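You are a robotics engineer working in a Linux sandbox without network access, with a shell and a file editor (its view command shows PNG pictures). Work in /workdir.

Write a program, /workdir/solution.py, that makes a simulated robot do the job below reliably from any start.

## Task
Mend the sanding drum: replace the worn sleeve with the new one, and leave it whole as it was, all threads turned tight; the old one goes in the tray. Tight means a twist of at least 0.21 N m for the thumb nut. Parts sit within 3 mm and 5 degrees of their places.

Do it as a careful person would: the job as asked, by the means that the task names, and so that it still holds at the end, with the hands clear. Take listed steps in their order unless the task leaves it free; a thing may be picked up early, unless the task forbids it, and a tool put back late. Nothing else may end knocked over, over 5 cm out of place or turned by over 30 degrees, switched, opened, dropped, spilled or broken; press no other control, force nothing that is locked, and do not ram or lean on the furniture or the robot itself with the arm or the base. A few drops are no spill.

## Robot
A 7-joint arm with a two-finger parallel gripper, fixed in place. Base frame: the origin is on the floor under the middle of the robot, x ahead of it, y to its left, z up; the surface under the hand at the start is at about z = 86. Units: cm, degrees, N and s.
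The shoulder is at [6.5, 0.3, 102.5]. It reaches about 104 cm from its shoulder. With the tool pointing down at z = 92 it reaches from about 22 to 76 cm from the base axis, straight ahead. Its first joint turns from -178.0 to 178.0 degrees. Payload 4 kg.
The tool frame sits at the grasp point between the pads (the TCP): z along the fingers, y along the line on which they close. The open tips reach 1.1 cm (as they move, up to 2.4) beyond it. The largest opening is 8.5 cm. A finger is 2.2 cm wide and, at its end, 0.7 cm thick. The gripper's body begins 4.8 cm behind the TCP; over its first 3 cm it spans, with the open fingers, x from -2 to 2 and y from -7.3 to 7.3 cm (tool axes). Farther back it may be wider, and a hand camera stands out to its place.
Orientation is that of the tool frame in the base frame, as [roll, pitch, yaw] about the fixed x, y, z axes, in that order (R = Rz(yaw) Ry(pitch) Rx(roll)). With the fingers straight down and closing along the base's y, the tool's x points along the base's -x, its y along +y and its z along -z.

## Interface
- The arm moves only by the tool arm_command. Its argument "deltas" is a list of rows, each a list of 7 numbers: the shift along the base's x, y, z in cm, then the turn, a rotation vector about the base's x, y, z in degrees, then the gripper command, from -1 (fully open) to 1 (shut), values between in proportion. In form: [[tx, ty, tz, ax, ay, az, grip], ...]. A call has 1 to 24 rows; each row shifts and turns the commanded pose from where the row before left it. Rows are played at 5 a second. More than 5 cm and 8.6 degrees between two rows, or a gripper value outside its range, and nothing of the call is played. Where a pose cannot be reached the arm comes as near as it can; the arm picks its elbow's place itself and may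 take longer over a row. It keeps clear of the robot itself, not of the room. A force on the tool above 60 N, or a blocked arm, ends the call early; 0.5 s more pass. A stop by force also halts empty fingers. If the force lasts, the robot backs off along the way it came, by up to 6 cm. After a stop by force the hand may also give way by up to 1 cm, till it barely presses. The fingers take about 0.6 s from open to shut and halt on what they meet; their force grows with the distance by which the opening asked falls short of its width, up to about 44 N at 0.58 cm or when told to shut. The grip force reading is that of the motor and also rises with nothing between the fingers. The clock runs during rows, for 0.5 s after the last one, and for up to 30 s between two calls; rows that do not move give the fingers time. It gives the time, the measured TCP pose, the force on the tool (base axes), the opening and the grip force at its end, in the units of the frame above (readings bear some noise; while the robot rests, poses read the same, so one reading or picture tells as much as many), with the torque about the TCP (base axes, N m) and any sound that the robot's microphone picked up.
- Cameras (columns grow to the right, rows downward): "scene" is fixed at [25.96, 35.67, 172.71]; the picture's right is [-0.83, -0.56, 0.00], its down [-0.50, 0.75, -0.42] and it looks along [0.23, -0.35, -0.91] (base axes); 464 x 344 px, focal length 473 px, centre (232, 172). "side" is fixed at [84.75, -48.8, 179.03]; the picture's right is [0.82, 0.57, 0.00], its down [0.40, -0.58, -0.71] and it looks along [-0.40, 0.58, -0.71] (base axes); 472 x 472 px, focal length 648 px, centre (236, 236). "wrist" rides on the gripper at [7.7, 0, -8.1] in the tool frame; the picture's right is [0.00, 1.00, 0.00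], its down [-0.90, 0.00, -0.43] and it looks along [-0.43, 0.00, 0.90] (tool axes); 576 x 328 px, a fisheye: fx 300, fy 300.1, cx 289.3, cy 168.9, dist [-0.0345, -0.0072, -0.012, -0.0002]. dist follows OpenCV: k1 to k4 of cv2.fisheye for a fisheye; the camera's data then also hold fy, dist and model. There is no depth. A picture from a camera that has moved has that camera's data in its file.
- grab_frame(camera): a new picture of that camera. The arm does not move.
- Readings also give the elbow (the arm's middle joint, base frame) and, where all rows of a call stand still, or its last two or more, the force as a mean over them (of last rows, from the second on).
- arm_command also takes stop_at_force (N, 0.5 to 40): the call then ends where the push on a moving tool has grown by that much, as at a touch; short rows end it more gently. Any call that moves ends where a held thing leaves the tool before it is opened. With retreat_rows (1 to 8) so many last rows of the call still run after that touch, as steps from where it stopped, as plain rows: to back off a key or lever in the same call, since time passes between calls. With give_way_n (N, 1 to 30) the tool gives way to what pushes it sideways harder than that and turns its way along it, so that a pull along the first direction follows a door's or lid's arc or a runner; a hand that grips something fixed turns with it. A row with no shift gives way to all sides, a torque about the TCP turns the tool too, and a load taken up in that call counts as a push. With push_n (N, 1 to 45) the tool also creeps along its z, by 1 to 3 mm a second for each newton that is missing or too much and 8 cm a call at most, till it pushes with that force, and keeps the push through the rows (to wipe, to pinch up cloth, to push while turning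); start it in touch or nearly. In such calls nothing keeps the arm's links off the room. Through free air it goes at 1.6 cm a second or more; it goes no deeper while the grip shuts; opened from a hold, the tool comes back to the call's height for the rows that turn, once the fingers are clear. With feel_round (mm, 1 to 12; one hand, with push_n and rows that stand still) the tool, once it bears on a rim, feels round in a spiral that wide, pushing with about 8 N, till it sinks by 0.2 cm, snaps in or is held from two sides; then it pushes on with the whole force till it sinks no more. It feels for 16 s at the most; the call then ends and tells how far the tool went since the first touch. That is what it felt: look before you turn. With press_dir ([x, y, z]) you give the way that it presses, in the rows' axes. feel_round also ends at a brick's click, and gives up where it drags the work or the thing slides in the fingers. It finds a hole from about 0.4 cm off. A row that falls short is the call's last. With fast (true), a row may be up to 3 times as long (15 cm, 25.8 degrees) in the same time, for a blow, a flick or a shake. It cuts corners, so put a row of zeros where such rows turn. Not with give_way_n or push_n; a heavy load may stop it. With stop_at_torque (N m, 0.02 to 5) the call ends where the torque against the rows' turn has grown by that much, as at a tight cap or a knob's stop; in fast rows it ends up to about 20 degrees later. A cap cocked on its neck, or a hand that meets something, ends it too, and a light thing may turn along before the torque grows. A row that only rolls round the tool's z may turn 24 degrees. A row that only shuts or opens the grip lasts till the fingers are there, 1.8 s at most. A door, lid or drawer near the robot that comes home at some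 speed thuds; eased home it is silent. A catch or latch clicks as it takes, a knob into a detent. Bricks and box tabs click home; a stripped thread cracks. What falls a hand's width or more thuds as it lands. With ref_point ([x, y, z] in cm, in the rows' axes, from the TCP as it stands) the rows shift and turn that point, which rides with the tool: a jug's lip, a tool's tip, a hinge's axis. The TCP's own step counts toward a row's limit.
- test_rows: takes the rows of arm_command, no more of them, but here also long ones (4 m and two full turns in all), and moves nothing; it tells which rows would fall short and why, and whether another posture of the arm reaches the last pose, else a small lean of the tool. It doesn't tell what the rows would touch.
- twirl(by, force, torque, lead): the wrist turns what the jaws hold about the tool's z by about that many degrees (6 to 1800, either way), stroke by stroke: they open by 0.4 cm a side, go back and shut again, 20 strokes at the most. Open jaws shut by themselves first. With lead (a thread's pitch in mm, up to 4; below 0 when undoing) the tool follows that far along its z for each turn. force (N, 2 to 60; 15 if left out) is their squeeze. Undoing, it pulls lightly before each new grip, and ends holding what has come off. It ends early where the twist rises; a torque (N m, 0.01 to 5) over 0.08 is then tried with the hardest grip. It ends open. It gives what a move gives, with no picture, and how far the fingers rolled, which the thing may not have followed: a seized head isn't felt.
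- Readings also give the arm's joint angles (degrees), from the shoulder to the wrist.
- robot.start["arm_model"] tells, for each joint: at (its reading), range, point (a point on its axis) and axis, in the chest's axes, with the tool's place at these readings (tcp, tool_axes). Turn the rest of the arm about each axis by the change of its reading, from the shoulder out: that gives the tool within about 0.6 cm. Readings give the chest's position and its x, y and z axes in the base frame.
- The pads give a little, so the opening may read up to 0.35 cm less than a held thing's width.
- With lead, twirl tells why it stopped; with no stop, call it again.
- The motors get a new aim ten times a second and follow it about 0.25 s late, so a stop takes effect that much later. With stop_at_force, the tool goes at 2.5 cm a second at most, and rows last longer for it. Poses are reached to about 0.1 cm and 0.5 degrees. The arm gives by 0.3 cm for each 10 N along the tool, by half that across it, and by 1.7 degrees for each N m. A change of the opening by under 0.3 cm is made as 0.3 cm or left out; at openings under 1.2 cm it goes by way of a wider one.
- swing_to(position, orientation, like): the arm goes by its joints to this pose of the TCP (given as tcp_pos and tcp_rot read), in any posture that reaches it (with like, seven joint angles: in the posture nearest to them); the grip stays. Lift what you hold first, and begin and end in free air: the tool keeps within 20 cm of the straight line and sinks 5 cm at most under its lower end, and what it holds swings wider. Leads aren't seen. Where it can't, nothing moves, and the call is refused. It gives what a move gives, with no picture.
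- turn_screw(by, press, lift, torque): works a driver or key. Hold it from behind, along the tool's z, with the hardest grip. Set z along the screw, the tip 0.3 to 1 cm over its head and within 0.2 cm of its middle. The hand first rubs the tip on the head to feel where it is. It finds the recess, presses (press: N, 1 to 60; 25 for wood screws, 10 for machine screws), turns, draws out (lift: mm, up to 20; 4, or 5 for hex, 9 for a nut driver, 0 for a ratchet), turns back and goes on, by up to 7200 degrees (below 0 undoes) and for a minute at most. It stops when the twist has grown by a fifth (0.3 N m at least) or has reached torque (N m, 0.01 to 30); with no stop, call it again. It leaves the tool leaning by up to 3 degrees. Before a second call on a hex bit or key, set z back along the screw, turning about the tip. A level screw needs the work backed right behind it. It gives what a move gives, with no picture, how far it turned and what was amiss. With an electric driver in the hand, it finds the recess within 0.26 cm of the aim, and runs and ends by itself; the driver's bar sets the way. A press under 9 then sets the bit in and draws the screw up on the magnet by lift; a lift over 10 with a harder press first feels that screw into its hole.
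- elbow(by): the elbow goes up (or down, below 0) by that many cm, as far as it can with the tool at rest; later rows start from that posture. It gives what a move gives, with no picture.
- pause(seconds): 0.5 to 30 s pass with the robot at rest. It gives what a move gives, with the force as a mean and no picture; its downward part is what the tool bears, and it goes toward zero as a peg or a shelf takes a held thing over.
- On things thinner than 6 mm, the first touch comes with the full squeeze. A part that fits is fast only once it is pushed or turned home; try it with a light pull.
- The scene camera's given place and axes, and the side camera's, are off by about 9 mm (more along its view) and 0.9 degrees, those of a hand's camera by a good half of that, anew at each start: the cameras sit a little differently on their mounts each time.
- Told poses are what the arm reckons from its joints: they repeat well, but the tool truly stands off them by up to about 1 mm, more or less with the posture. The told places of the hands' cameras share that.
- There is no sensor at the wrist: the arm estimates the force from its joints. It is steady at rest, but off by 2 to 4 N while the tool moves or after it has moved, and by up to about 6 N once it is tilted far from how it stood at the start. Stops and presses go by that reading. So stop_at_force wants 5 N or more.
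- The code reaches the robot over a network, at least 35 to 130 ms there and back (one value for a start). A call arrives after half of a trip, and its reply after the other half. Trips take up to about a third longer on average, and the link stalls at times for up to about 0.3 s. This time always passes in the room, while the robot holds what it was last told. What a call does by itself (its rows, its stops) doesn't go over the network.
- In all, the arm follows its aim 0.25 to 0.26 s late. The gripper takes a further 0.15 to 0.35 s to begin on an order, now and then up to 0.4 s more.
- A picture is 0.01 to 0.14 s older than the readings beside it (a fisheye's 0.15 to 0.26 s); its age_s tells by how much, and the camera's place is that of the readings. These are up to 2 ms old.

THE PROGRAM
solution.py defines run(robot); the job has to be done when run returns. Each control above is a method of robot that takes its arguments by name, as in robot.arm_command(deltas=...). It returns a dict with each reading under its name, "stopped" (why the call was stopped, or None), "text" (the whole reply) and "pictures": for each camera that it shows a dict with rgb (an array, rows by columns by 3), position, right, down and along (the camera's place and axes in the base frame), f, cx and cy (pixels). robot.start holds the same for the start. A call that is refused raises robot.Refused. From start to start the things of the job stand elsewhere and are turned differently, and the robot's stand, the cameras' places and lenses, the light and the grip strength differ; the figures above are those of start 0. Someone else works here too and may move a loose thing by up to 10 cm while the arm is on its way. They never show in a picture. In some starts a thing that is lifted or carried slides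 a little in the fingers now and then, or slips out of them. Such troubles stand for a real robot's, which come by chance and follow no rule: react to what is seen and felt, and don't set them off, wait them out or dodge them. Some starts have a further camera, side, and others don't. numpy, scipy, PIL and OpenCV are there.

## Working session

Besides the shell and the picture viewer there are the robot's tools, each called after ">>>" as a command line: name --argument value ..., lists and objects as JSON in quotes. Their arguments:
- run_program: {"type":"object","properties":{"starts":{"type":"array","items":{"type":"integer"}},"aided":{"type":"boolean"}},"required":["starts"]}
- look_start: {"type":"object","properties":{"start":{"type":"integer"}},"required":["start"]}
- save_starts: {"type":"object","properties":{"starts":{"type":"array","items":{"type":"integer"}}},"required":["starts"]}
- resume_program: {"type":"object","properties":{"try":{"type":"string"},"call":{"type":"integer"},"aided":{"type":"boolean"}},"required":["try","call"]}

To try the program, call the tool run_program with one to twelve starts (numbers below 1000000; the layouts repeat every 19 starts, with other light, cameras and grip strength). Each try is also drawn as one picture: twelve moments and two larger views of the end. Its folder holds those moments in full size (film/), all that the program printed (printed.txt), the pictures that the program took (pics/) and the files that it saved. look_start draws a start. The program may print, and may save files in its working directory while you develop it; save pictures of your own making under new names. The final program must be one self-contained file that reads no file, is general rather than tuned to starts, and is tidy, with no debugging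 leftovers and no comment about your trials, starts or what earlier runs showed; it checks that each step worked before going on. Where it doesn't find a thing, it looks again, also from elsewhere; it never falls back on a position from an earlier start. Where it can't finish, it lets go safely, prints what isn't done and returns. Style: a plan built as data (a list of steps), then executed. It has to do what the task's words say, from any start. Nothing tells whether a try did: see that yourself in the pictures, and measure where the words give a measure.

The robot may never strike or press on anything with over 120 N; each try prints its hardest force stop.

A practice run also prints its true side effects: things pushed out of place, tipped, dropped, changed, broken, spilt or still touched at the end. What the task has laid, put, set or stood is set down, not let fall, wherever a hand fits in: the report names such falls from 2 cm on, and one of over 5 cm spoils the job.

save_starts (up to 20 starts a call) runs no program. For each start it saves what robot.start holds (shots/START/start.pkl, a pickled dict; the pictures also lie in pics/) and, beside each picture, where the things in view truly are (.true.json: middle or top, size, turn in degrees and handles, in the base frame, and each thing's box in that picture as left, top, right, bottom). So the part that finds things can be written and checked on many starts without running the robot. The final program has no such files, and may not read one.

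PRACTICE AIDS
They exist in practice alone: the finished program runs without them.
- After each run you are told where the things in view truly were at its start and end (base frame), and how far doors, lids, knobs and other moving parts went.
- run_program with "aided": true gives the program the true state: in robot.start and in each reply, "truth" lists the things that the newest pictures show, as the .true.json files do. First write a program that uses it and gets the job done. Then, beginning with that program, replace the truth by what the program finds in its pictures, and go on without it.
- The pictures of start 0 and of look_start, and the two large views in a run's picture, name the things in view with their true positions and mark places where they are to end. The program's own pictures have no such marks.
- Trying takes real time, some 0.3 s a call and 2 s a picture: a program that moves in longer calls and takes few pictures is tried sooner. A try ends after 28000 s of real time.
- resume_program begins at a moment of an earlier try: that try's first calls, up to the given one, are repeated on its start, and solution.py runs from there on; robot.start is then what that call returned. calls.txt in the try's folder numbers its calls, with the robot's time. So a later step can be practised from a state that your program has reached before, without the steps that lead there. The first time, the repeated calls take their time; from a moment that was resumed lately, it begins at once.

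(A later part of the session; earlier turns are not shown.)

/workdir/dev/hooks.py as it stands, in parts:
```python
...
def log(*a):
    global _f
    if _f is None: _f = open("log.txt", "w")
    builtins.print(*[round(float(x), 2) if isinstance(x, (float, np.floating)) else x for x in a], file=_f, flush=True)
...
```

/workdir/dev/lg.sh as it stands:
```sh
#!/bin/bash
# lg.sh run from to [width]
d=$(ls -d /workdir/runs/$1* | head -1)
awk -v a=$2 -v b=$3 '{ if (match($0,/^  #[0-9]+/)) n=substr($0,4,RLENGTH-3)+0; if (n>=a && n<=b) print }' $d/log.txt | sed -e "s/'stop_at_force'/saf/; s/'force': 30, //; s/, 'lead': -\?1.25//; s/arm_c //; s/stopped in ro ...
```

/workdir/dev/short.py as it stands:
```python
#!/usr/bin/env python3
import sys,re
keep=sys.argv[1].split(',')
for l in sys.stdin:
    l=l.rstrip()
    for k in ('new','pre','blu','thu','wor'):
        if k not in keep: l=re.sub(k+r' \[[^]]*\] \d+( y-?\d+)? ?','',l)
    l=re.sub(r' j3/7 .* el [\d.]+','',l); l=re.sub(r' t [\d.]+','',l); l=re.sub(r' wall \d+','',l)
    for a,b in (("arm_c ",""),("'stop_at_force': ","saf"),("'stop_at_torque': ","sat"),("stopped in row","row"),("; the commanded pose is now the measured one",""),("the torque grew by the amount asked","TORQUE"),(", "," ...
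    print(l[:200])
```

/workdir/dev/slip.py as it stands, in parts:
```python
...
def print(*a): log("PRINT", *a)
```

>>> run_program --starts '[1,2,3,4,5,8,13,15,16,17]' --aided true

```text
start 1: the program ran to its end; ended at 469 s after 224 calls; force stops 0; side effects: drum worn was dropped, not set down; picture: runs/017_start1/film.png
truly, at the start (base frame, cm): new sleeve middle [57.6, 21.3, 88.5], turned -60.0 degrees; pressure plate middle [52.4, 13.0, 95.6], turned -90.0 degrees; blue collar middle [52.4, 13.0, 96.8], turned -90.0 degrees; thumb nut middle [52.4, 13.0, 98.3], turned -90.0 degrees; worn sleeve middle [52.4, 13.0, 92.5], turned -90.0 degrees; drum scrap top [44.8, 22.4, 86.4], turned -89.0 degrees; tray middle [44.8, 22.4, 87.2], turned -89.0 degrees; pencil middle [65.5, 28.0, 86.4], turned -85.0 degrees; vice jaw middle [38.4, -10.0, 93.0], slid to 0.0 (shut 0.0, open 8.0); vice screw bar middle [30.9, -10.0, 90.6], turned to 0.0 degrees (shut 0.0, open 200.0)
truly, at the end (base frame, cm): new sleeve middle [72.2, 24.1, 88.5], turned -92.0 degrees; pressure plate middle [58.9, 0.6, 86.6], turned -143.0 degrees; blue collar middle [54.9, 29.2, 86.5], turned -46.0 degrees; thumb nut middle [50.4, 35.0, 86.9], turned -172.0 degrees; worn sleeve middle [46.2, 21.6, 88.9], turned -77.0 degrees; drum scrap top [44.8, 22.4, 86.4], turned -89.0 degrees; sanding disc middle [87.6, 24.0, 99.0], turned to 0.0 degrees (shut 0.0, open 360.0); pencil middle [65.5, 28.0, 86.4], turned -85.0 degrees; open wax tin middle [70.0, 5.0, 87.1], turned -90.0 degrees; dowel pin middle [77.0, 45.6, 89.4], turned -90.0 degrees; pine offcut middle [67.0, 45.0, 87.0], turned -80.0 degrees; dowel pin middle [75.8, 47.7, 89.4], turned -90.0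 degrees; dowel pin middle [78.2, 47.7, 89.4], turned -90.0 degrees; dowel tin middle [77.0, 47.0, 88.0], turned -90.0 degrees; tray middle [44.8, 22.4, 87.2], turned -89.0 degrees; wooden mallet middle [81.0, -3.0, 89.0], turned 2.0 degrees
truly, parts that move: vice jaw slides from 0 (shut) to 80 (open) mm: 0 at the start, 0 to 0 on the way, 0 at the end; vice screw bar turns from 0 (shut) to 200 (open) degrees: 0 at the start, 0 to 0 on the way, 0 at the end; sander switch turns from -10 (shut) to 10 (open) degrees: -10 at the start, -10 to -10 on the way, -10 at the end; sanding disc turns from 0 (shut) to 360 (open) degrees: 0 at the start, 0 to 0 on the way, 0 at the end

start 2: the program ran to its end; ended at 608 s after 310 calls; force stops 0; side effects: drum worn was dropped, not set down; picture: runs/017_start2/film.png
truly, at the start (base frame, cm): new sleeve middle [54.1, 12.4, 88.5], turned 177.0 degrees; pressure plate middle [62.4, 3.0, 95.6], turned -90.0 degrees; blue collar middle [62.4, 3.0, 96.8], turned -90.0 degrees; thumb nut middle [62.4, 3.0, 98.3], turned -90.0 degrees; worn sleeve middle [62.4, 3.0, 92.5], turned -90.0 degrees; drum scrap top [65.7, 17.9, 86.4], turned -67.0 degrees; vice jaw middle [48.4, -20.0, 93.0], slid to 0.0 (shut 0.0, open 8.0); vice screw bar middle [40.9, -20.0, 90.6], turned to 0.0 degrees (shut 0.0, open 200.0); tray middle [65.7, 17.9, 87.2], turned -67.0 degrees
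truly, at the end (base frame, cm): new sleeve middle [54.1, 12.4, 88.5], turned 177.0 degrees; pressure plate middle [57.5, 29.5, 86.6], turned -78.0 degrees; blue collar middle [54.9, 20.8, 86.5], turned -130.0 degrees; thumb nut middle [65.2, -8.8, 86.9], turned -159.0 degrees; worn sleeve middle [66.7, 21.1, 90.0], turned 65.0 degrees; drum scrap top [65.7, 17.9, 86.4], turned -67.0 degrees; vice jaw middle [48.4, -20.0, 93.0], slid to 0.0 (shut 0.0, open 8.0); vice screw bar middle [40.9, -20.0, 90.6], turned to 0.0 degrees (shut 0.0, open 200.0)
truly, parts that move: vice jaw slides from 0 (shut) to 80 (open) mm: 0 at the start, 0 to 0 on the way, 0 at the end; vice screw bar turns from 0 (shut) to 200 (open) degrees: 0 at the start, 0 to 0 on the way, 0 at the end; sanding disc turns from 0 (shut) to 360 (open) degrees: 0 at the start, 0 to 0 on the way, 0 at the end; sander switch turns from -10 (shut) to 10 (open) degrees: -10 at the start, -10 to -10 on the way, -10 at the end

start 3: the program ran to its end; ended at 911 s after 431 calls; force stops 0; side effects: none; picture: runs/017_start3/film.png
truly, at the start (base frame, cm): new sleeve middle [38.6, 9.2, 88.5], turned -175.0 degrees; pressure plate middle [47.4, 13.0, 95.6], turned -90.0 degrees; blue collar middle [47.4, 13.0, 96.8], turned -90.0 degrees; thumb nut middle [47.4, 13.0, 98.3], turned -90.0 degrees; worn sleeve middle [47.4, 13.0, 92.5], turned -90.0 degrees; drum scrap top [48.2, 27.9, 86.4], turned 72.0 degrees
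truly, at the end (base frame, cm): new sleeve middle [47.4, 12.9, 92.5], turned -143.0 degrees; pressure plate middle [47.4, 13.0, 95.6], turned -5.0 degrees; blue collar middle [47.4, 13.1, 96.8], turned 158.0 degrees; thumb nut middle [47.4, 13.0, 98.3], turned -47.0 degrees; worn sleeve middle [48.1, 27.6, 88.9], turned -73.0 degrees; drum scrap top [48.2, 27.9, 86.4], turned 72.0 degrees; tray middle [48.2, 27.9, 87.2], turned 72.0 degrees; vice jaw middle [33.4, -10.0, 93.0], slid to 0.0 (shut 0.0, open 8.0); open wax tin middle [65.0, 5.0, 87.1], turned -90.0 degrees; pencil middle [60.5, 28.0, 86.4], turned -85.0 degrees; vice screw bar middle [25.9, -10.0, 90.6], turned to 0.0 degrees (shut 0.0, open 200.0); sander switch middle [79.5, 10.0, 91.5], turned to -10.0 degrees (shut -10.0, open 10.0); sanding disc middle [82.6, 24.0, 99.0], turned to 0.0 degrees (shut 0.0, open 360.0)
truly, parts that move: sander switch turns from -10 (shut) to 10 (open) degrees: -10 at the start, -10 to -10 on the way, -10 at the end; sanding disc turns from 0 (shut) to 360 (open) degrees: 0 at the start, 0 to 0 on the way, 0 at the end; vice jaw slides from 0 (shut) to 80 (open) mm: 0 at the start, 0 to 0 on the way, 0 at the end; vice screw bar turns from 0 (shut) to 200 (open) degrees: 0 at the start, 0 to 0 on the way, 0 at the end

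start 4: the program ran to its end; ended at 939 s after 443 calls; force stops 0; side effects: none; picture: runs/017_start4/film.png
truly, at the start (base frame, cm): new sleeve middle [43.5, -3.3, 88.5], turned 16.0 degrees; pressure plate middle [52.4, -2.0, 95.6], turned -90.0 degrees; blue collar middle [52.4, -2.0, 96.8], turned -90.0 degrees; thumb nut middle [52.4, -2.0, 98.3], turned -90.0 degrees; worn sleeve middle [52.4, -2.0, 92.5], turned -90.0 degrees; drum scrap top [54.8, 11.5, 86.4], turned -116.0 degrees; vice jaw middle [38.4, -25.0, 93.0], slid to 0.0 (shut 0.0, open 8.0); vice screw bar middle [30.9, -25.0, 90.6], turned to 0.0 degrees (shut 0.0, open 200.0)
truly, at the end (base frame, cm): new sleeve middle [52.4, -2.0, 92.5], turned 48.0 degrees; pressure plate middle [52.4, -1.9, 95.6], turned -160.0 degrees; blue collar middle [52.4, -2.0, 96.8], turned -86.0 degrees; thumb nut middle [52.4, -2.0, 98.3], turned -66.0 degrees; worn sleeve middle [54.6, 11.5, 88.9], turned -89.0 degrees; drum scrap top [54.8, 11.5, 86.4], turned -116.0 degrees; tray middle [54.8, 11.5, 87.2], turned -116.0 degrees; vice jaw middle [38.4, -25.0, 93.0], slid to 0.0 (shut 0.0, open 8.0); open wax tin middle [70.0, -10.0, 87.1], turned -90.0 degrees; pencil middle [65.5, 13.0, 86.4], turned -85.0 degrees; vice screw bar middle [30.9, -25.0, 90.6], turned to 0.0 degrees (shut 0.0, open 200.0); sander switch middle [84.5, -5.0, 91.5], turned to -10.0 degrees (shut -10.0, open 10.0); sanding disc middle [87.5, 9.0, 99.0], turned to 0.0 degrees (shut 0.0, open 360.0)
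truly, parts that move: vice jaw slides from 0 (shut) to 80 (open) mm: 0 at the start, 0 to 0 on the way, 0 at the end; vice screw bar turns from 0 (shut) to 200 (open) degrees: 0 at the start, 0 to 0 on the way, 0 at the end; sanding disc turns from 0 (shut) to 360 (open) degrees: 0 at the start, 0 to 0 on the way, 0 at the end; sander switch turns from -10 (shut) to 10 (open) degrees: -10 at the start, -10 to -10 on the way, -10 at the end

start 5: the program crashed; ended at 2603 s after 1124 calls; force stops 0; side effects: none; picture: runs/017_start5/film.png
truly, at the start (base frame, cm): new sleeve middle [72.7, 21.0, 88.5], turned 167.0 degrees; pressure plate middle [67.4, 3.0, 95.6], turned -90.0 degrees; blue collar middle [67.4, 3.0, 96.8], turned -90.0 degrees; thumb nut middle [67.4, 3.0, 98.3], turned -90.0 degrees; worn sleeve middle [67.4, 3.0, 92.5], turned -90.0 degrees; drum scrap top [60.4, 14.9, 86.4], turned -97.0 degrees; tray middle [60.4, 14.9, 87.2], turned -97.0 degrees
truly, at the end (base frame, cm): new sleeve middle [67.4, 3.0, 92.5], turned 166.0 degrees; pressure plate middle [59.4, 33.0, 86.6], turned 129.0 degrees; blue collar middle [57.3, 2.3, 86.5], turned -120.0 degrees; thumb nut middle [61.3, -7.1, 86.9], turned 170.0 degrees; worn sleeve middle [59.8, 14.3, 88.9], turned -80.0 degrees; drum scrap top [60.6, 14.9, 86.4], turned -98.0 degrees; tray middle [60.6, 14.9, 87.2], turned -98.0 degrees; pine offcut middle [82.0, 35.0, 87.0], turned -80.0 degrees; pencil middle [80.5, 18.0, 86.4], turned -85.0 degrees; rough spacer block middle [85.5, 48.5, 87.0], turned 2.0 degrees; dowel pin middle [90.8, 37.7, 89.4], turned -90.0 degrees; dowel pin middle [92.0, 35.6, 89.4], turned -90.0 degrees; dowel tin middle [92.0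, 37.0, 88.0], turned -90.0 degrees; rough spacer block middle [85.9, 53.5, 87.0], turned -2.0 degrees; dowel pin middle [93.2, 37.7, 89.4], turned -90.0 degrees; rough spacer block middle [85.1, 58.5, 87.0], turned -2.0 degrees
truly, parts that move: vice jaw slides from 0 (shut) to 80 (open) mm: 0 at the start, 0 to 0 on the way, 0 at the end; vice screw bar turns from 0 (shut) to 200 (open) degrees: 0 at the start, 0 to 0 on the way, 0 at the end; sanding disc turns from 0 (shut) to 360 (open) degrees: 0 at the start, 0 to 0 on the way, 0 at the end; sander switch turns from -10 (shut) to 10 (open) degrees: -10 at the start, -10 to -10 on the way, -10 at the end
Traceback (most recent call last):
  File "solution.py", line 1559, in run
    try: _run(_Proxy(robot))
         ~~~~^^^^^^^^^^^^^^^
  File "solution.py", line 1512, in run
    if not attempt(job, robot, *step):
           ~~~~~~~^^^^^^^^^^^^^^^^^^^
  File "solution.py", line 1502, in attempt
    step(job, *parts)
    ~~~~^^^^^^^^^^^^^
  File "solution.py", line 1551, in g
    r = f(self, *a, **k)
  File "solution.py", line 1403, in put_on
    self.take(part)
    ~~~~~~~~~^^^^^^
  File "solution.py", line 1265, in take
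    self.fetch(part)
    ~~~~~~~~~~^^^^^^
  File "solution.py", line 1255, in fetch
    self.pick_up(part, pose)
    ~~~~~~~~~~~~^^^^^^^^^^^^
  File "solution.py", line 1551, in g
    r = f(self, *a, **k)
  File "solution.py", line 1247, in pick_up
    self.close_on(part, pose)
    ~~~~~~~~~~~~~^^^^^^^^^^^^
  File "solution.py", line 1120, in close_on
    self.pinch(part)
    ~~~~~~~~~~^^^^^^
  File "solution.py", line 1111, in pinch
    arm.fingers(max(width - part.squeeze, 0.5))
    ~~~~~~~~~~~^^^^^^^^^^^^^^^^^^^^^^^^^^^^^^^^
  File "solution.py", line 736, in fingers
    self.play([[0] * 6] * 3)
    ~~~~~~~~~^^^^^^^^^^^^^^^
  File "solution.py", line 1588, in _slip_play
    return _play(self, rows, **options)
  File "solution.py", line 643, in play
    reply = self.took(self.robot.arm_command(deltas=[[*row, grip] for row in chunk.tolist()], **options))
                      ~~~~~~~~~~~~~~~~~~~~~~^^^^^^^^^^^^^^^^^^^^^^^^^^^^^^^^^^^^^^^^^^^^^^^^^^^^^^^^^^^^
  File "solution.py", line 1536, in call
    if s.t > LIMIT: raise SystemError("dev time limit")
                    ^^^^^^^^^^^^^^^^^^^^^^^^^^^^^^^^^^^
SystemError: dev time limit

start 8: the program ran to its end; ended at 1365 s after 507 calls; force stops 2, the hardest at 67 N; side effects: none; picture: runs/017_start8/film.png
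truly, at the start (base frame, cm): new sleeve middle [72.9, 23.9, 88.5], turned 24.0 degrees; pressure plate middle [67.4, 13.0, 95.6], turned -90.0 degrees; blue collar middle [67.4, 13.0, 96.8], turned -90.0 degrees; thumb nut middle [67.4, 13.0, 98.3], turned -90.0 degrees; worn sleeve middle [67.4, 13.0, 92.5], turned -90.0 degrees; drum scrap top [61.6, 28.7, 86.4], turned -79.0 degrees
truly, at the end (base frame, cm): new sleeve middle [67.4, 13.0, 92.5], turned 15.0 degrees; pressure plate middle [67.4, 13.1, 95.6], turned -115.0 degrees; blue collar middle [67.4, 12.9, 96.8], turned -128.0 degrees; thumb nut middle [72.7, 7.5, 87.5], turned -148.0 degrees; worn sleeve middle [61.7, 28.5, 88.9], turned -75.0 degrees; drum scrap top [61.6, 28.7, 86.4], turned -79.0 degrees; vice jaw middle [53.4, -10.0, 93.0], slid to 0.0 (shut 0.0, open 8.0); vice screw bar middle [45.9, -10.0, 90.6], turned to 0.0 degrees (shut 0.0, open 200.0); open wax tin middle [85.0, 5.0, 87.1], turned -90.0 degrees; tray middle [61.6, 28.7, 87.2], turned -79.0 degrees; pencil middle [80.5, 28.0, 86.4], turned -85.0 degrees; finishing sponge middle [88.0, -18.0, 87.6]; sander switch middle [99.5, 10.0, 91.5], turned to -10.0 degrees (shut -10.0, open 10.0)
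truly, parts that move: vice jaw slides from 0 (shut) to 80 (open) mm: 0 at the start, 0 to 0 on the way, 0 at the end; vice screw bar turns from 0 (shut) to 200 (open) degrees: 0 at the start, 0 to 0 on the way, 0 at the end; sander switch turns from -10 (shut) to 10 (open) degrees: -10 at the start, -10 to -10 on the way, -10 at the end; sanding disc turns from 0 (shut) to 360 (open) degrees: 0 at the start, 0 to 0 on the way, 0 at the end

start 13: the program ran to its end; ended at 1972 s after 556 calls; force stops 0; side effects: drum nut on the floor; picture: runs/017_start13/film.png
truly, at the start (base frame, cm): new sleeve middle [64.9, 38.2, 88.5], turned -168.0 degrees; pressure plate middle [62.4, 13.0, 95.6], turned -90.0 degrees; blue collar middle [62.4, 13.0, 96.8], turned -90.0 degrees; thumb nut middle [62.4, 13.0, 98.3], turned -90.0 degrees; worn sleeve middle [62.4, 13.0, 92.5], turned -90.0 degrees; drum scrap top [57.7, 26.5, 86.4], turned -93.0 degrees; vice screw bar middle [40.9, -10.0, 90.6], turned to 0.0 degrees (shut 0.0, open 200.0); vice jaw middle [48.4, -10.0, 93.0], slid to 0.0 (shut 0.0, open 8.0); tray middle [57.7, 26.5, 87.2], turned -93.0 degrees
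truly, at the end (base frame, cm): new sleeve middle [62.5, 13.0, 92.5], turned 127.0 degrees; pressure plate middle [62.4, 13.0, 95.6], turned -98.0 degrees; blue collar middle [62.4, 13.0, 96.8], turned -117.0 degrees; thumb nut middle [-5.5, 324.9, 1.6], turned -84.0 degrees; worn sleeve middle [57.8, 26.5, 88.9], turned -91.0 degrees; drum scrap top [57.7, 26.5, 86.4], turned -93.0 degrees; tray middle [57.7, 26.5, 87.2], turned -93.0 degrees; open wax tin middle [80.0, 5.0, 87.1], turned -90.0 degrees; pencil middle [75.5, 28.0, 86.4], turned -85.0 degrees; vice jaw middle [48.4, -10.0, 93.0], slid to 0.0 (shut 0.0, open 8.0); vice screw bar middle [40.9, -10.0, 90.6], turned to 0.0 degrees (shut 0.0, open 200.0); pine offcut middle [77.0, 45.0, 87.0], turned -80.0 degrees; finishing sponge middle [83.0, -18.0, 87.6]; wooden mallet middle [91.0, -3.0, 89.0], turned 2.0 degrees; dowel pin middle [87.0, 45.6, 89.4], turned -90.0 degrees; dowel pin middle [85.8, 47.7, 89.4], turned -90.0 degrees
truly, parts that move: vice screw bar turns from 0 (shut) to 200 (open) degrees: 0 at the start, 0 to 0 on the way, 0 at the end; vice jaw slides from 0 (shut) to 80 (open) mm: 0 at the start, 0 to 0 on the way, 0 at the end; sander switch turns from -10 (shut) to 10 (open) degrees: -10 at the start, -10 to -10 on the way, -10 at the end; sanding disc turns from 0 (shut) to 360 (open) degrees: 0 at the start, 0 to 0 on the way, 0 at the end

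start 15: the program ran to its end; ended at 838 s after 404 calls; force stops 0; side effects: none; picture: runs/017_start15/film.png
truly, at the start (base frame, cm): new sleeve middle [56.5, 39.5, 88.5], turned 159.0 degrees; pressure plate middle [52.4, 13.0, 95.6], turned -90.0 degrees; blue collar middle [52.4, 13.0, 96.8], turned -90.0 degrees; thumb nut middle [52.4, 13.0, 98.3], turned -90.0 degrees; worn sleeve middle [52.4, 13.0, 92.5], turned -90.0 degrees; drum scrap top [45.8, 28.6, 86.4], turned -97.0 degrees; vice jaw middle [38.4, -10.0, 93.0], slid to 0.0 (shut 0.0, open 8.0); vice screw bar middle [30.9, -10.0, 90.6], turned to 0.0 degrees (shut 0.0, open 200.0)
truly, at the end (base frame, cm): new sleeve middle [52.4, 13.0, 92.5], turned 93.0 degrees; pressure plate middle [52.4, 13.0, 95.6], turned 82.0 degrees; blue collar middle [52.4, 13.0, 96.8], turned -96.0 degrees; thumb nut middle [52.4, 13.0, 98.3], turned -88.0 degrees; worn sleeve middle [46.0, 28.7, 88.9], turned -99.0 degrees; drum scrap top [45.9, 28.6, 86.4], turned -97.0 degrees; tray middle [45.9, 28.6, 87.2], turned -97.0 degrees; vice jaw middle [38.4, -10.0, 93.0], slid to 0.0 (shut 0.0, open 8.0); open wax tin middle [70.0, 5.0, 87.1], turned -90.0 degrees; pencil middle [65.5, 28.0, 86.4], turned -85.0 degrees; vice screw bar middle [30.9, -10.0, 90.6], turned to 0.0 degrees (shut 0.0, open 200.0); sander switch middle [84.5, 10.0, 91.5], turned to -10.0 degrees (shut -10.0, open 10.0); sanding disc middle [87.6, 24.0, 99.0], turned to 0.0 degrees (shut 0.0, open 360.0)
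truly, parts that move: vice jaw slides from 0 (shut) to 80 (open) mm: 0 at the start, 0 to 0 on the way, 0 at the end; vice screw bar turns from 0 (shut) to 200 (open) degrees: 0 at the start, 0 to 0 on the way, 0 at the end; sander switch turns from -10 (shut) to 10 (open) degrees: -10 at the start, -10 to -10 on the way, -10 at the end; sanding disc turns from 0 (shut) to 360 (open) degrees: 0 at the start, 0 to 0 on the way, 0 at the end

start 16: the program ran to its end; ended at 1029 s after 470 calls; force stops 0; side effects: none; picture: runs/017_start16/film.png
truly, at the start (base frame, cm): new sleeve middle [54.1, 23.0, 88.5], turned -104.0 degrees; pressure plate middle [47.4, 13.0, 95.6], turned -90.0 degrees; blue collar middle [47.4, 13.0, 96.8], turned -90.0 degrees; thumb nut middle [47.4, 13.0, 98.3], turned -90.0 degrees; worn sleeve middle [47.4, 13.0, 92.5], turned -90.0 degrees; drum scrap top [42.5, 25.6, 86.4], turned -75.0 degrees; tray middle [42.5, 25.6, 87.2], turned -75.0 degrees
truly, at the end (base frame, cm): new sleeve middle [47.4, 12.9, 92.5], turned -37.0 degrees; pressure plate middle [47.4, 12.9, 95.6], turned -141.0 degrees; blue collar middle [47.4, 13.1, 96.8], turned -103.0 degrees; thumb nut middle [47.4, 13.0, 98.3], turned 105.0 degrees; worn sleeve middle [42.4, 25.5, 88.9], turned -71.0 degrees; drum scrap top [42.3, 25.5, 86.4], turned -74.0 degrees; tray middle [42.3, 25.5, 87.2], turned -74.0 degrees; vice jaw middle [33.4, -10.0, 93.0], slid to 0.0 (shut 0.0, open 8.0); open wax tin middle [65.0, 5.0, 87.1], turned -90.0 degrees; pencil middle [60.5, 28.0, 86.4], turned -85.0 degrees; vice screw bar middle [25.9, -10.0, 90.6], turned to 0.0 degrees (shut 0.0, open 200.0); sander switch middle [79.5,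 10.0, 91.5], turned to -10.0 degrees (shut -10.0, open 10.0); sanding disc middle [82.6, 24.0, 99.0], turned to 0.0 degrees (shut 0.0, open 360.0)
truly, parts that move: sanding disc turns from 0 (shut) to 360 (open) degrees: 0 at the start, 0 to 0 on the way, 0 at the end; vice jaw slides from 0 (shut) to 80 (open) mm: 0 at the start, 0 to 0 on the way, 0 at the end; vice screw bar turns from 0 (shut) to 200 (open) degrees: 0 at the start, 0 to 0 on the way, 0 at the end; sander switch turns from -10 (shut) to 10 (open) degrees: -10 at the start, -10 to -10 on the way, -10 at the end

start 17: the program ran to its end; ended at 691 s after 338 calls; force stops 0; side effects: none; picture: runs/017_start17/film.png
truly, at the start (base frame, cm): new sleeve middle [58.2, 19.8, 88.5], turned 176.0 degrees; pressure plate middle [52.4, 8.0, 95.6], turned -90.0 degrees; blue collar middle [52.4, 8.0, 96.8], turned -90.0 degrees; thumb nut middle [52.4, 8.0, 98.3], turned -90.0 degrees; worn sleeve middle [52.4, 8.0, 92.5], turned -90.0 degrees; drum scrap top [49.2, 31.2, 86.4], turned -84.0 degrees; vice jaw middle [38.4, -15.0, 93.0], slid to 0.0 (shut 0.0, open 8.0); vice screw bar middle [30.9, -15.0, 90.6], turned to 0.0 degrees (shut 0.0, open 200.0)
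truly, at the end (base frame, cm): new sleeve middle [52.4, 8.0, 92.5], turned -166.0 degrees; pressure plate middle [52.3, 8.0, 95.6], turned 166.0 degrees; blue collar middle [52.4, 8.0, 96.8], turned -93.0 degrees; thumb nut middle [52.4, 8.0, 98.3], turned -8.0 degrees; worn sleeve middle [49.5, 30.9, 88.9], turned -80.0 degrees; drum scrap top [49.2, 31.2, 86.4], turned -84.0 degrees; vice jaw middle [38.4, -15.0, 93.0], slid to 0.0 (shut 0.0, open 8.0); open wax tin middle [70.0, 0.0, 87.1], turned -90.0 degrees; pencil middle [65.5, 23.0, 86.4], turned -85.0 degrees; tray middle [49.2, 31.2, 87.2], turned -84.0 degrees; vice screw bar middle [30.9, -15.0, 90.6], turned to 0.0 degrees (shut 0.0, open 200.0); sander switch middle [84.5, 5.0, 91.5], turned to -10.0 degrees (shut -10.0, open 10.0); sanding disc middle [87.6, 19.0, 99.0], turned to 0.0 degrees (shut 0.0, open 360.0)
truly, parts that move: vice jaw slides from 0 (shut) to 80 (open) mm: 0 at the start, 0 to 0 on the way, 0 at the end; vice screw bar turns from 0 (shut) to 200 (open) degrees: 0 at the start, 0 to 0 on the way, 0 at the end; sanding disc turns from 0 (shut) to 360 (open) degrees: 0 at the start, 0 to 0 on the way, 0 at the end; sander switch turns from -10 (shut) to 10 (open) degrees: -10 at the start, -10 to -10 on the way, -10 at the end
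```

```bash
cd /workdir && cat > dev/ev.sh <<'E'
#!/bin/bash
for d in /workdir/runs/$1_start${2:-*}; do echo "=== ${d##*/}"; awk '{ if (match($0,/^  #[0-9]+/)) n=substr($0,4,RLENGTH-3)+0; if ($0 ~ /^(DROP|RESULT|PRINT)/) print n": "$0 }' $d/log.txt | sed 's/; the commanded pose is now the measured one//; s/PRINT //; s/: the arm did not arrive (/: (/' | grep -v ": (the held thing left the tool)" | cut -c1-130 | uniq -f1 -c | sed 's/^ *1 //; s/^ *//' | head -${3:-16}; done
E
chmod +x dev/ev.sh; dev/ev.sh 017
```

```text
=== 017_start1
168: DROP worn sleeve [-6.91  8.4  19.44]
185: DROP new sleeve [ 0.63  0.98 19.31]
3 199: put on the new sleeve: something is in the way
219: put on the new sleeve: (it fell short)
223: put on the new sleeve: something is in the way
224: Not done: put on the new sleeve; put back the pressure plate; put back the blue collar; start the thumb nut on its thread; tu
=== 017_start13
92: DROP thumb nut [-0.21 -4.88 19.24]
136: take off the blue collar: (stopped in row 7: the held thing left the tool)
304: DROP thumb nut [ 0.72 -0.75 19.11]
5 347: start the thumb nut on its thread: the thumb nut is not to be seen within reach
556: Not done: start the thumb nut on its thread; turn the thumb nut tight; see that the worn sleeve is still in the tray; stand c
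=== 017_start15
141: DROP pressure plate [  7.53 -12.5   18.9 ]
236: DROP pressure plate [11.58  2.82 17.35]
404: The drum is mended.
=== 017_start16
117: DROP blue collar [ 5.13 18.5  10.61]
163: DROP pressure plate [ 2.54 -5.41 19.31]
306: DROP thumb nut [-0.96 25.84 13.51]
470: The drum is mended.
=== 017_start17
338: The drum is mended.
=== 017_start2
176: DROP worn sleeve [ 3.02 13.57 19.41]
5 204: put the worn sleeve in the tray: the tray is not in sight
310: Not done: put the worn sleeve in the tray; put on the new sleeve; put back the pressure plate; put back the blue collar; star
=== 017_start3
117: DROP blue collar [-8.56  7.17 19.17]
237: DROP pressure plate [ 2.07 -4.11 19.09]
295: DROP blue collar [12.3   0.92 15.4 ]
431: The drum is mended.
=== 017_start4
114: DROP blue collar [-10.18  19.87  19.32]
2 134: take off the blue collar: (stopped in row 4: the held thing left the tool)
193: DROP pressure plate [  3.9  -12.51  13.51]
274: put back the pressure plate: the pressure plate is no longer where it was
311: put back the blue collar: (stopped in row 3: the held thing left the tool)
443: The drum is mended.
=== 017_start5
90: DROP thumb nut [-5.02 24.51  8.  ]
238: DROP pressure plate [-2.48 13.   19.08]
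3 453: put back the pressure plate: the pressure plate does not come to lie squarely in the hand
985: put back the pressure plate: something is in the way
=== 017_start8
90: DROP thumb nut [  1.96 -11.15  19.21]
163: take off the thumb nut: the thumb nut is not to be seen within reach
246: DROP pressure plate [-9.72 -8.   18.86]
362: DROP blue collar [-1.22  0.18 19.25]
422: DROP thumb nut [  0.97 -14.51   7.72]
470: start the thumb nut on its thread: the thumb nut did not come to rest
3 475: start the thumb nut on its thread: (it fell short)
485: start the thumb nut on its thread: (stopped in row 3: the force on the tool passed its limit at 67 N (the readings are from a
3 488: set down what is held: (it fell short)
497: set down what is held: (stopped in row 4: the force on the tool passed its limit at 62 N (the readings are from after the sto
2 500: set down what is held: (it fell short)
507: Not done: start the thumb nut on its thread; turn the thumb nut tight; see that the worn sleeve is still in the tray; stand c
```

```bash
cd /workdir && dev/lg.sh 017_start5 238 400 | dev/short.py pre | grep "^sight\|PRINT\|^grip\|^spot\|pic\|hold" | cut -c1-110 | awk '!(/pic/ && $4==p) {print} /pic/{p=$4}' | head -50; echo; dev/lg.sh 016_start3 85 250 | dev/short.py thu | grep "DROP\|^grip\|^spot\|pic\|RESULT" | cut -c1-110 | awk '!(/pic/ && $4==p) {print} /pic/{p=$4}' | head -24
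```

```text
PRINT put back the pressure plate: the arm did not arrive (the held thing left the tool)
 #241 pic pre [71.6,16.0,86.6] 180 y-21 
sight pressure plate 22 0.54 (array([71.71,15.95,86.25]),174,-19)
sight pressure plate 1.5 0.95 (array([71.53,16.01,86.65]),180,0)
> pick_up pressure plate 
grip [70.89 16.4 88.47] 148.73 -35 0
spot [60.87 29.43 86. ] 118.21 55 145.0
 #283 pic pre [59.1,32.8,86.6] 180 y-49 
sight pressure plate 1.5 0 None
sight pressure plate 12 0.89 (array([59.12,32.74,86.65]),180,0)
sight pressure plate 1.5 0.87 (array([59.09,32.78,86.65]),180,0)
> pick_up pressure plate 
grip [59.48 32.14 88.47] -58.3 -35 0
spot [60.87 29.43 86. ] 118.21 55 145.0
 #322 pic pre [59.4,33.4,86.6] 180 y126 
sight pressure plate 1.5 0 None
sight pressure plate 12 0.95 (array([59.35,33.39,86.65]),180,0)
sight pressure plate 1.5 0.85 (array([59.32,33.38,86.65]),180,0)
> pick_up pressure plate 
grip [59.35 32.63 88.47] -87.96 -35 0
spot [60.87 29.43 86. ] 118.21 55 145.0
 #362 pic pre [57.8,32.2,86.6] 180 y-11 
sight pressure plate 1.5 0 None
sight pressure plate 12 0.94 (array([57.74,32.2 ,86.65]),180,0)
sight pressure plate 1.5 0.88 (array([57.74,32.18,86.65]),180,0)
> pick_up pressure plate 
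grip [57.84 32.21 88.4 ] 16.88 -5 0
spot [62.87 27.93 86. ] 116.16 55 175.0
 #395 pic pre [62.6,28.6,86.6] 180 y85 
sight pressure plate 1.5 0.89 (array([62.56,28.57,86.65]),180,0)
> pick_up pressure plate 
grip [62.23 29.23 88.47] 116.79 -35 0

DROP thumb nut [ 41.5  21.31 105.66] 35.0
 #88 pic thu [44.2,20.7,86.9] 0 y97 
> pick_up thumb nut 
grip [44.17 20.65 88.67] 73.43 0 0.0
spot [59.89 13.41 86. ] 58.99 0.1 0.1
 #110 pic thu [60.0,13.5,86.9] 0 y82 
> pick_up thumb nut 
grip [59.97 13.39 88.67] 58.94 0 0.0
 #113 pic thu [60.0,13.5,86.9] 0 y82 
 #115 pic thu [60.0,13.5,87.0] 0 y82 
 #117 pic thu [60.0,13.4,88.5] 0 y82 
RESULT True thumb nut 72
spot [59.89 13.41 86. ] 58.99 0.0 0.0
 #122 pic thu [59.9,13.5,91.0] 0 y82 
 #130 pic thu [60.0,13.5,86.9] 0 y82 
> pick_up thumb nut 
grip [59.97 13.39 88.67] 58.94 0 0.0
 #139 pic thu [60.0,13.5,86.9] 0 y82 
 #141 pic thu [60.0,13.4,87.0] 1 y81 
 #143 pic thu [60.0,13.4,88.4] 1 y81 
DROP thumb nut [ 43.78 19.45 105.77] 60.0
 #151 pic thu [43.2,21.1,87.3] 43 y110 
> pick_up thumb nut 
grip [43.29 21.04 89.23] 2.74 5 44.0
```

```bash
cd /workdir && dev/lg.sh 017_start8 422 460 | dev/short.py thu | grep "^sight\|PRINT\|^grip\|^spot\|pic\|hold" | cut -c1-110 | awk '!(/pic/ && $4==p) {print} /pic/{p=$4}' | head -30;  dev/lg.sh 017_start8 461 487 330 | dev/short.py thu | cut -c1-170
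```

```text
PRINT start the thumb nut on its thread: the arm did not arrive (the held thing left the tool)
 #426 pic thu [72.0,2.9,86.9] 180 y34 
sight thumb nut 22 0.9 (array([72.06, 2.92,86.95]),0,0)
sight thumb nut 1.5 0.74 (array([72.28, 3.02,86.95]),0,0)
> pick_up thumb nut 
grip [72.08 2.89 88.8 ] 32.61 8 0.0
spot [66.54 1.98 86. ] 16.88 8.0 8.0
 #448 pic
sight thumb nut 1.5 0.75 (array([66.34, 1.8 ,86.95]),180,0)
> pick_up thumb nut 
grip [65.49 2.26 88.77] 151.72 -35 0
spot [62.04 1.98 86. ] -72.96 55 145.0
 #461 [63.09,3.0,105.16] [9.8,-14.9,27.1] F [0.2,-0.6,-2.5] Tz -0.04 gap 3.04 25.3
 #462 [62.7,3.12,105.18] [9.9,-24.8,2.0] F [0.9,-0.2,-2.8] Tz -0.03 gap 3.04 25.6
 #463 [62.17,3.26,105.18] [9.7,-34.6,-22.6] F [-0.5,1.7,-3.1] Tz -0.25 gap 3.04 25.6
 #464 [61.75,3.43,105.16] [9.9,-44.8,-48.1] F [1.0,0.6,-1.4] Tz -0.07 gap 3.04 25.3
 #465 [61.33,3.6,105.14] [-0,-54.7,-73.0] F [0.9,-1.5,-2.4] Tz 0.11 gap 3.04 25.2
 #466 {saf: 12} [61.28,3.6,93.39] [9.9,-54.7,-72.9] F [0.6,0.0,-1.9] Tz 0.13 gap 3.04 25.6
 #467 {saf: 12} [61.3,3.55,92.5] [-9.4,-54.4,-73.4] F [-0.7,0.6,0.9] Tz 0.12 gap 3.04 25.4
 #468 [61.41,3.6,91.91] [-175.1,-52.7,-76.6] F [-2.6,-1.5,18.6] Tz 0.22 gap 3.04 25.3
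 #469 {saf: 6} [61.41,3.59,91.71] [-173.3,-52.0,-77.8] F [-1.3,-0.8,0.9] Tz 0.21 gap 3.04 25.2 row 4: FORCE
 #470 {saf: 6} [61.44,3.6,91.59] [-172.6,-51.5,-78.2] F [-0.1,-1.6,1.3] Tz 0.12 gap 3.04 25.8 row 4: FORCE
PRINT start the thumb nut on its thread: the thumb nut did not come to rest
> start_nut
> set_down 
spot [62.04 1.98 86. ] -72.96 55 144.47
 #471 [61.52,3.6,105.23] [-173.8,-52.2,-77.7] F [-0.1,0.2,-1.6] Tz 0.15 gap 3.04 25.0
 #472 [61.59,3.57,105.19] [178.4,-55.4,-72.0] F [1.1,0.8,-2.2] Tz 0.01 gap 3.04 26.4
 #473 {saf: 12} [61.66,3.54,93.4] [178.3,-55.5,-72.0] F [0.5,0.1,-0.6] Tz 0.24 gap 3.04 25.5
 #474 {saf: 12} [61.6,3.51,92.75] [9.8,-55.1,-73.2] F [-0.1,-1.3,5.5] Tz 0.16 gap 3.04 25.9
 #475 [61.79,3.61,92.24] [-175.6,-53.5,-76.6] F [-1.6,-0.5,21.6] Tz 0.09 gap 3.04 25.3
PRINT start the thumb nut on its thread: the arm did not arrive (it fell short)
> start_nut
> set_down 
spot [62.04 1.98 86. ] -72.96 55 144.62
 #476 [61.74,3.56,92.36] [-176.9,-54.0,-75.6] F [-2.4,-1.1,17.2] Tz 0.15 gap 3.04 25.8
 #477 [61.61,3.48,92.62] [9.9,-55.0,-73.4] F [0.6,-3.1,19.6] Tz -0.09 gap 3.04 25.2
 #478 elbow {'by': 20} [61.6,3.46,92.63] [-9.9,-55.0,-73.6] F [-2.4,-4.9,19.3] Tz 0.23 gap 3.04 25.7 OOR
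 #479 [61.74,3.57,92.19] [-175.6,-53.6,-77.0] F [-3.3,-6.9,39.2] Tz 0.25 gap 3.04 25.3
PRINT start the thumb nut on its thread: the arm did not arrive (it fell short)
> start_nut
> set_down 
spot [62.04 1.98 86. ] -72.96 55 144.62
 #480 [61.7,3.51,92.33] [-177.3,-53.9,-75.4] F [-4.3,-7.4,32.9] Tz 0.45 gap 3.04 25.6
 #481 [61.6,3.41,92.7] [178.6,-55.1,-71.9] F [-3.1,-8.3,32.7] Tz 0.02 gap 3.04 25.8
 #482 [61.74,3.53,92.23] [-176.9,-53.5,-75.3] F [-4.9,-10.1,48.8] Tz 0.08 gap 3.04 25.7
PRINT start the thumb nut on its thread: the arm did not arrive (it fell short)
> start_nut
> set_down 
spot [62.04 1.98 86. ] -72.96 55 144.66
 #483 [61.68,3.48,92.37] [-178.1,-54.0,-74.4] F [-3.3,-8.9,44.3] Tz -0.07 gap 3.04 25.7
 #484 [61.58,3.46,92.6] [-0,-55.1,-73.4] F [-5.3,-9.3,48.5] Tz 0.18 gap 3.04 26.2
 #485 [61.65,3.43,92.33] [-176.6,-53.9,-76.0] F [-3.0,-4.9,3.1] Tz 0.1 gap 3.04 25.4 stops so far: 1,the hardest at 67 N | row 3: the force on the tool passed its limit a
PRINT start the thumb nut on its thread: the arm did not arrive (row 3: the force on the tool passed its limit at 67 N (the readings are from after the stop))
> set_down 
spot [62.04 1.98 86. ] -72.96 55 144.65
 #486 [61.71,3.46,92.4] [-176.7,-54.1,-76.0] F [-1.4,-4.2,0.8] Tz 0.15 gap 3.04 25.0 stops so far: 1,the hardest at 67 N
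 #487 [61.59,3.45,92.62] [-9.3,-54.8,-74.2] F [-2.8,-6.1,4.5] Tz 0.13 gap 3.04 25.5 stops so far: 1,the hardest at 67 N
```

```bash
cd /workdir && grep -h "^  #4[67][0-9]" runs/017_start8/log.txt | grep -o "^  #[0-9]*\| t [0-9.]*\|j3/7.*el [0-9.]*" | paste - - - | sed -n '4,12p'; ls runs/017_start8/film | tr '\n' ' '; python3 -c "
import cv2,glob
f=sorted(glob.glob('runs/017_start8/film/*'))
print(f[-3:])
"
```

```text
  #463	 t 1284.9	j3/7 52.1 -28.3 el 141.39
  #464	 t 1286.9	j3/7 69.8 -60.1 el 135.41
  #465	 t 1288.9	j3/7 75.3 -78.9 el 125.5
  #466	 t 1294.3	j3/7 70.3 -85.6 el 119.82
  #467	 t 1295.7	j3/7 69.9 -86.1 el 119.5
  #468	 t 1297.1	j3/7 70.7 -86.0 el 119.61
  #469	 t 1298.5	j3/7 70.6 -86.3 el 120.02
  #470	 t 1299.8	j3/7 70.5 -86.4 el 120.12
  #471	 t 1302.6	j3/7 76.0 -80.1 el 126.7
00_0s.png 01_38s.png 02_86s.png 03_128s.png 04_184s.png 05_288s.png 06_475s.png 07_686s.png 08_850s.png 09_996s.png 10_1226s.png 11_1365s.png ['runs/017_start8/film/09_996s.png', 'runs/017_start8/film/10_1226s.png', 'runs/017_start8/film/11_1365s.png']
```

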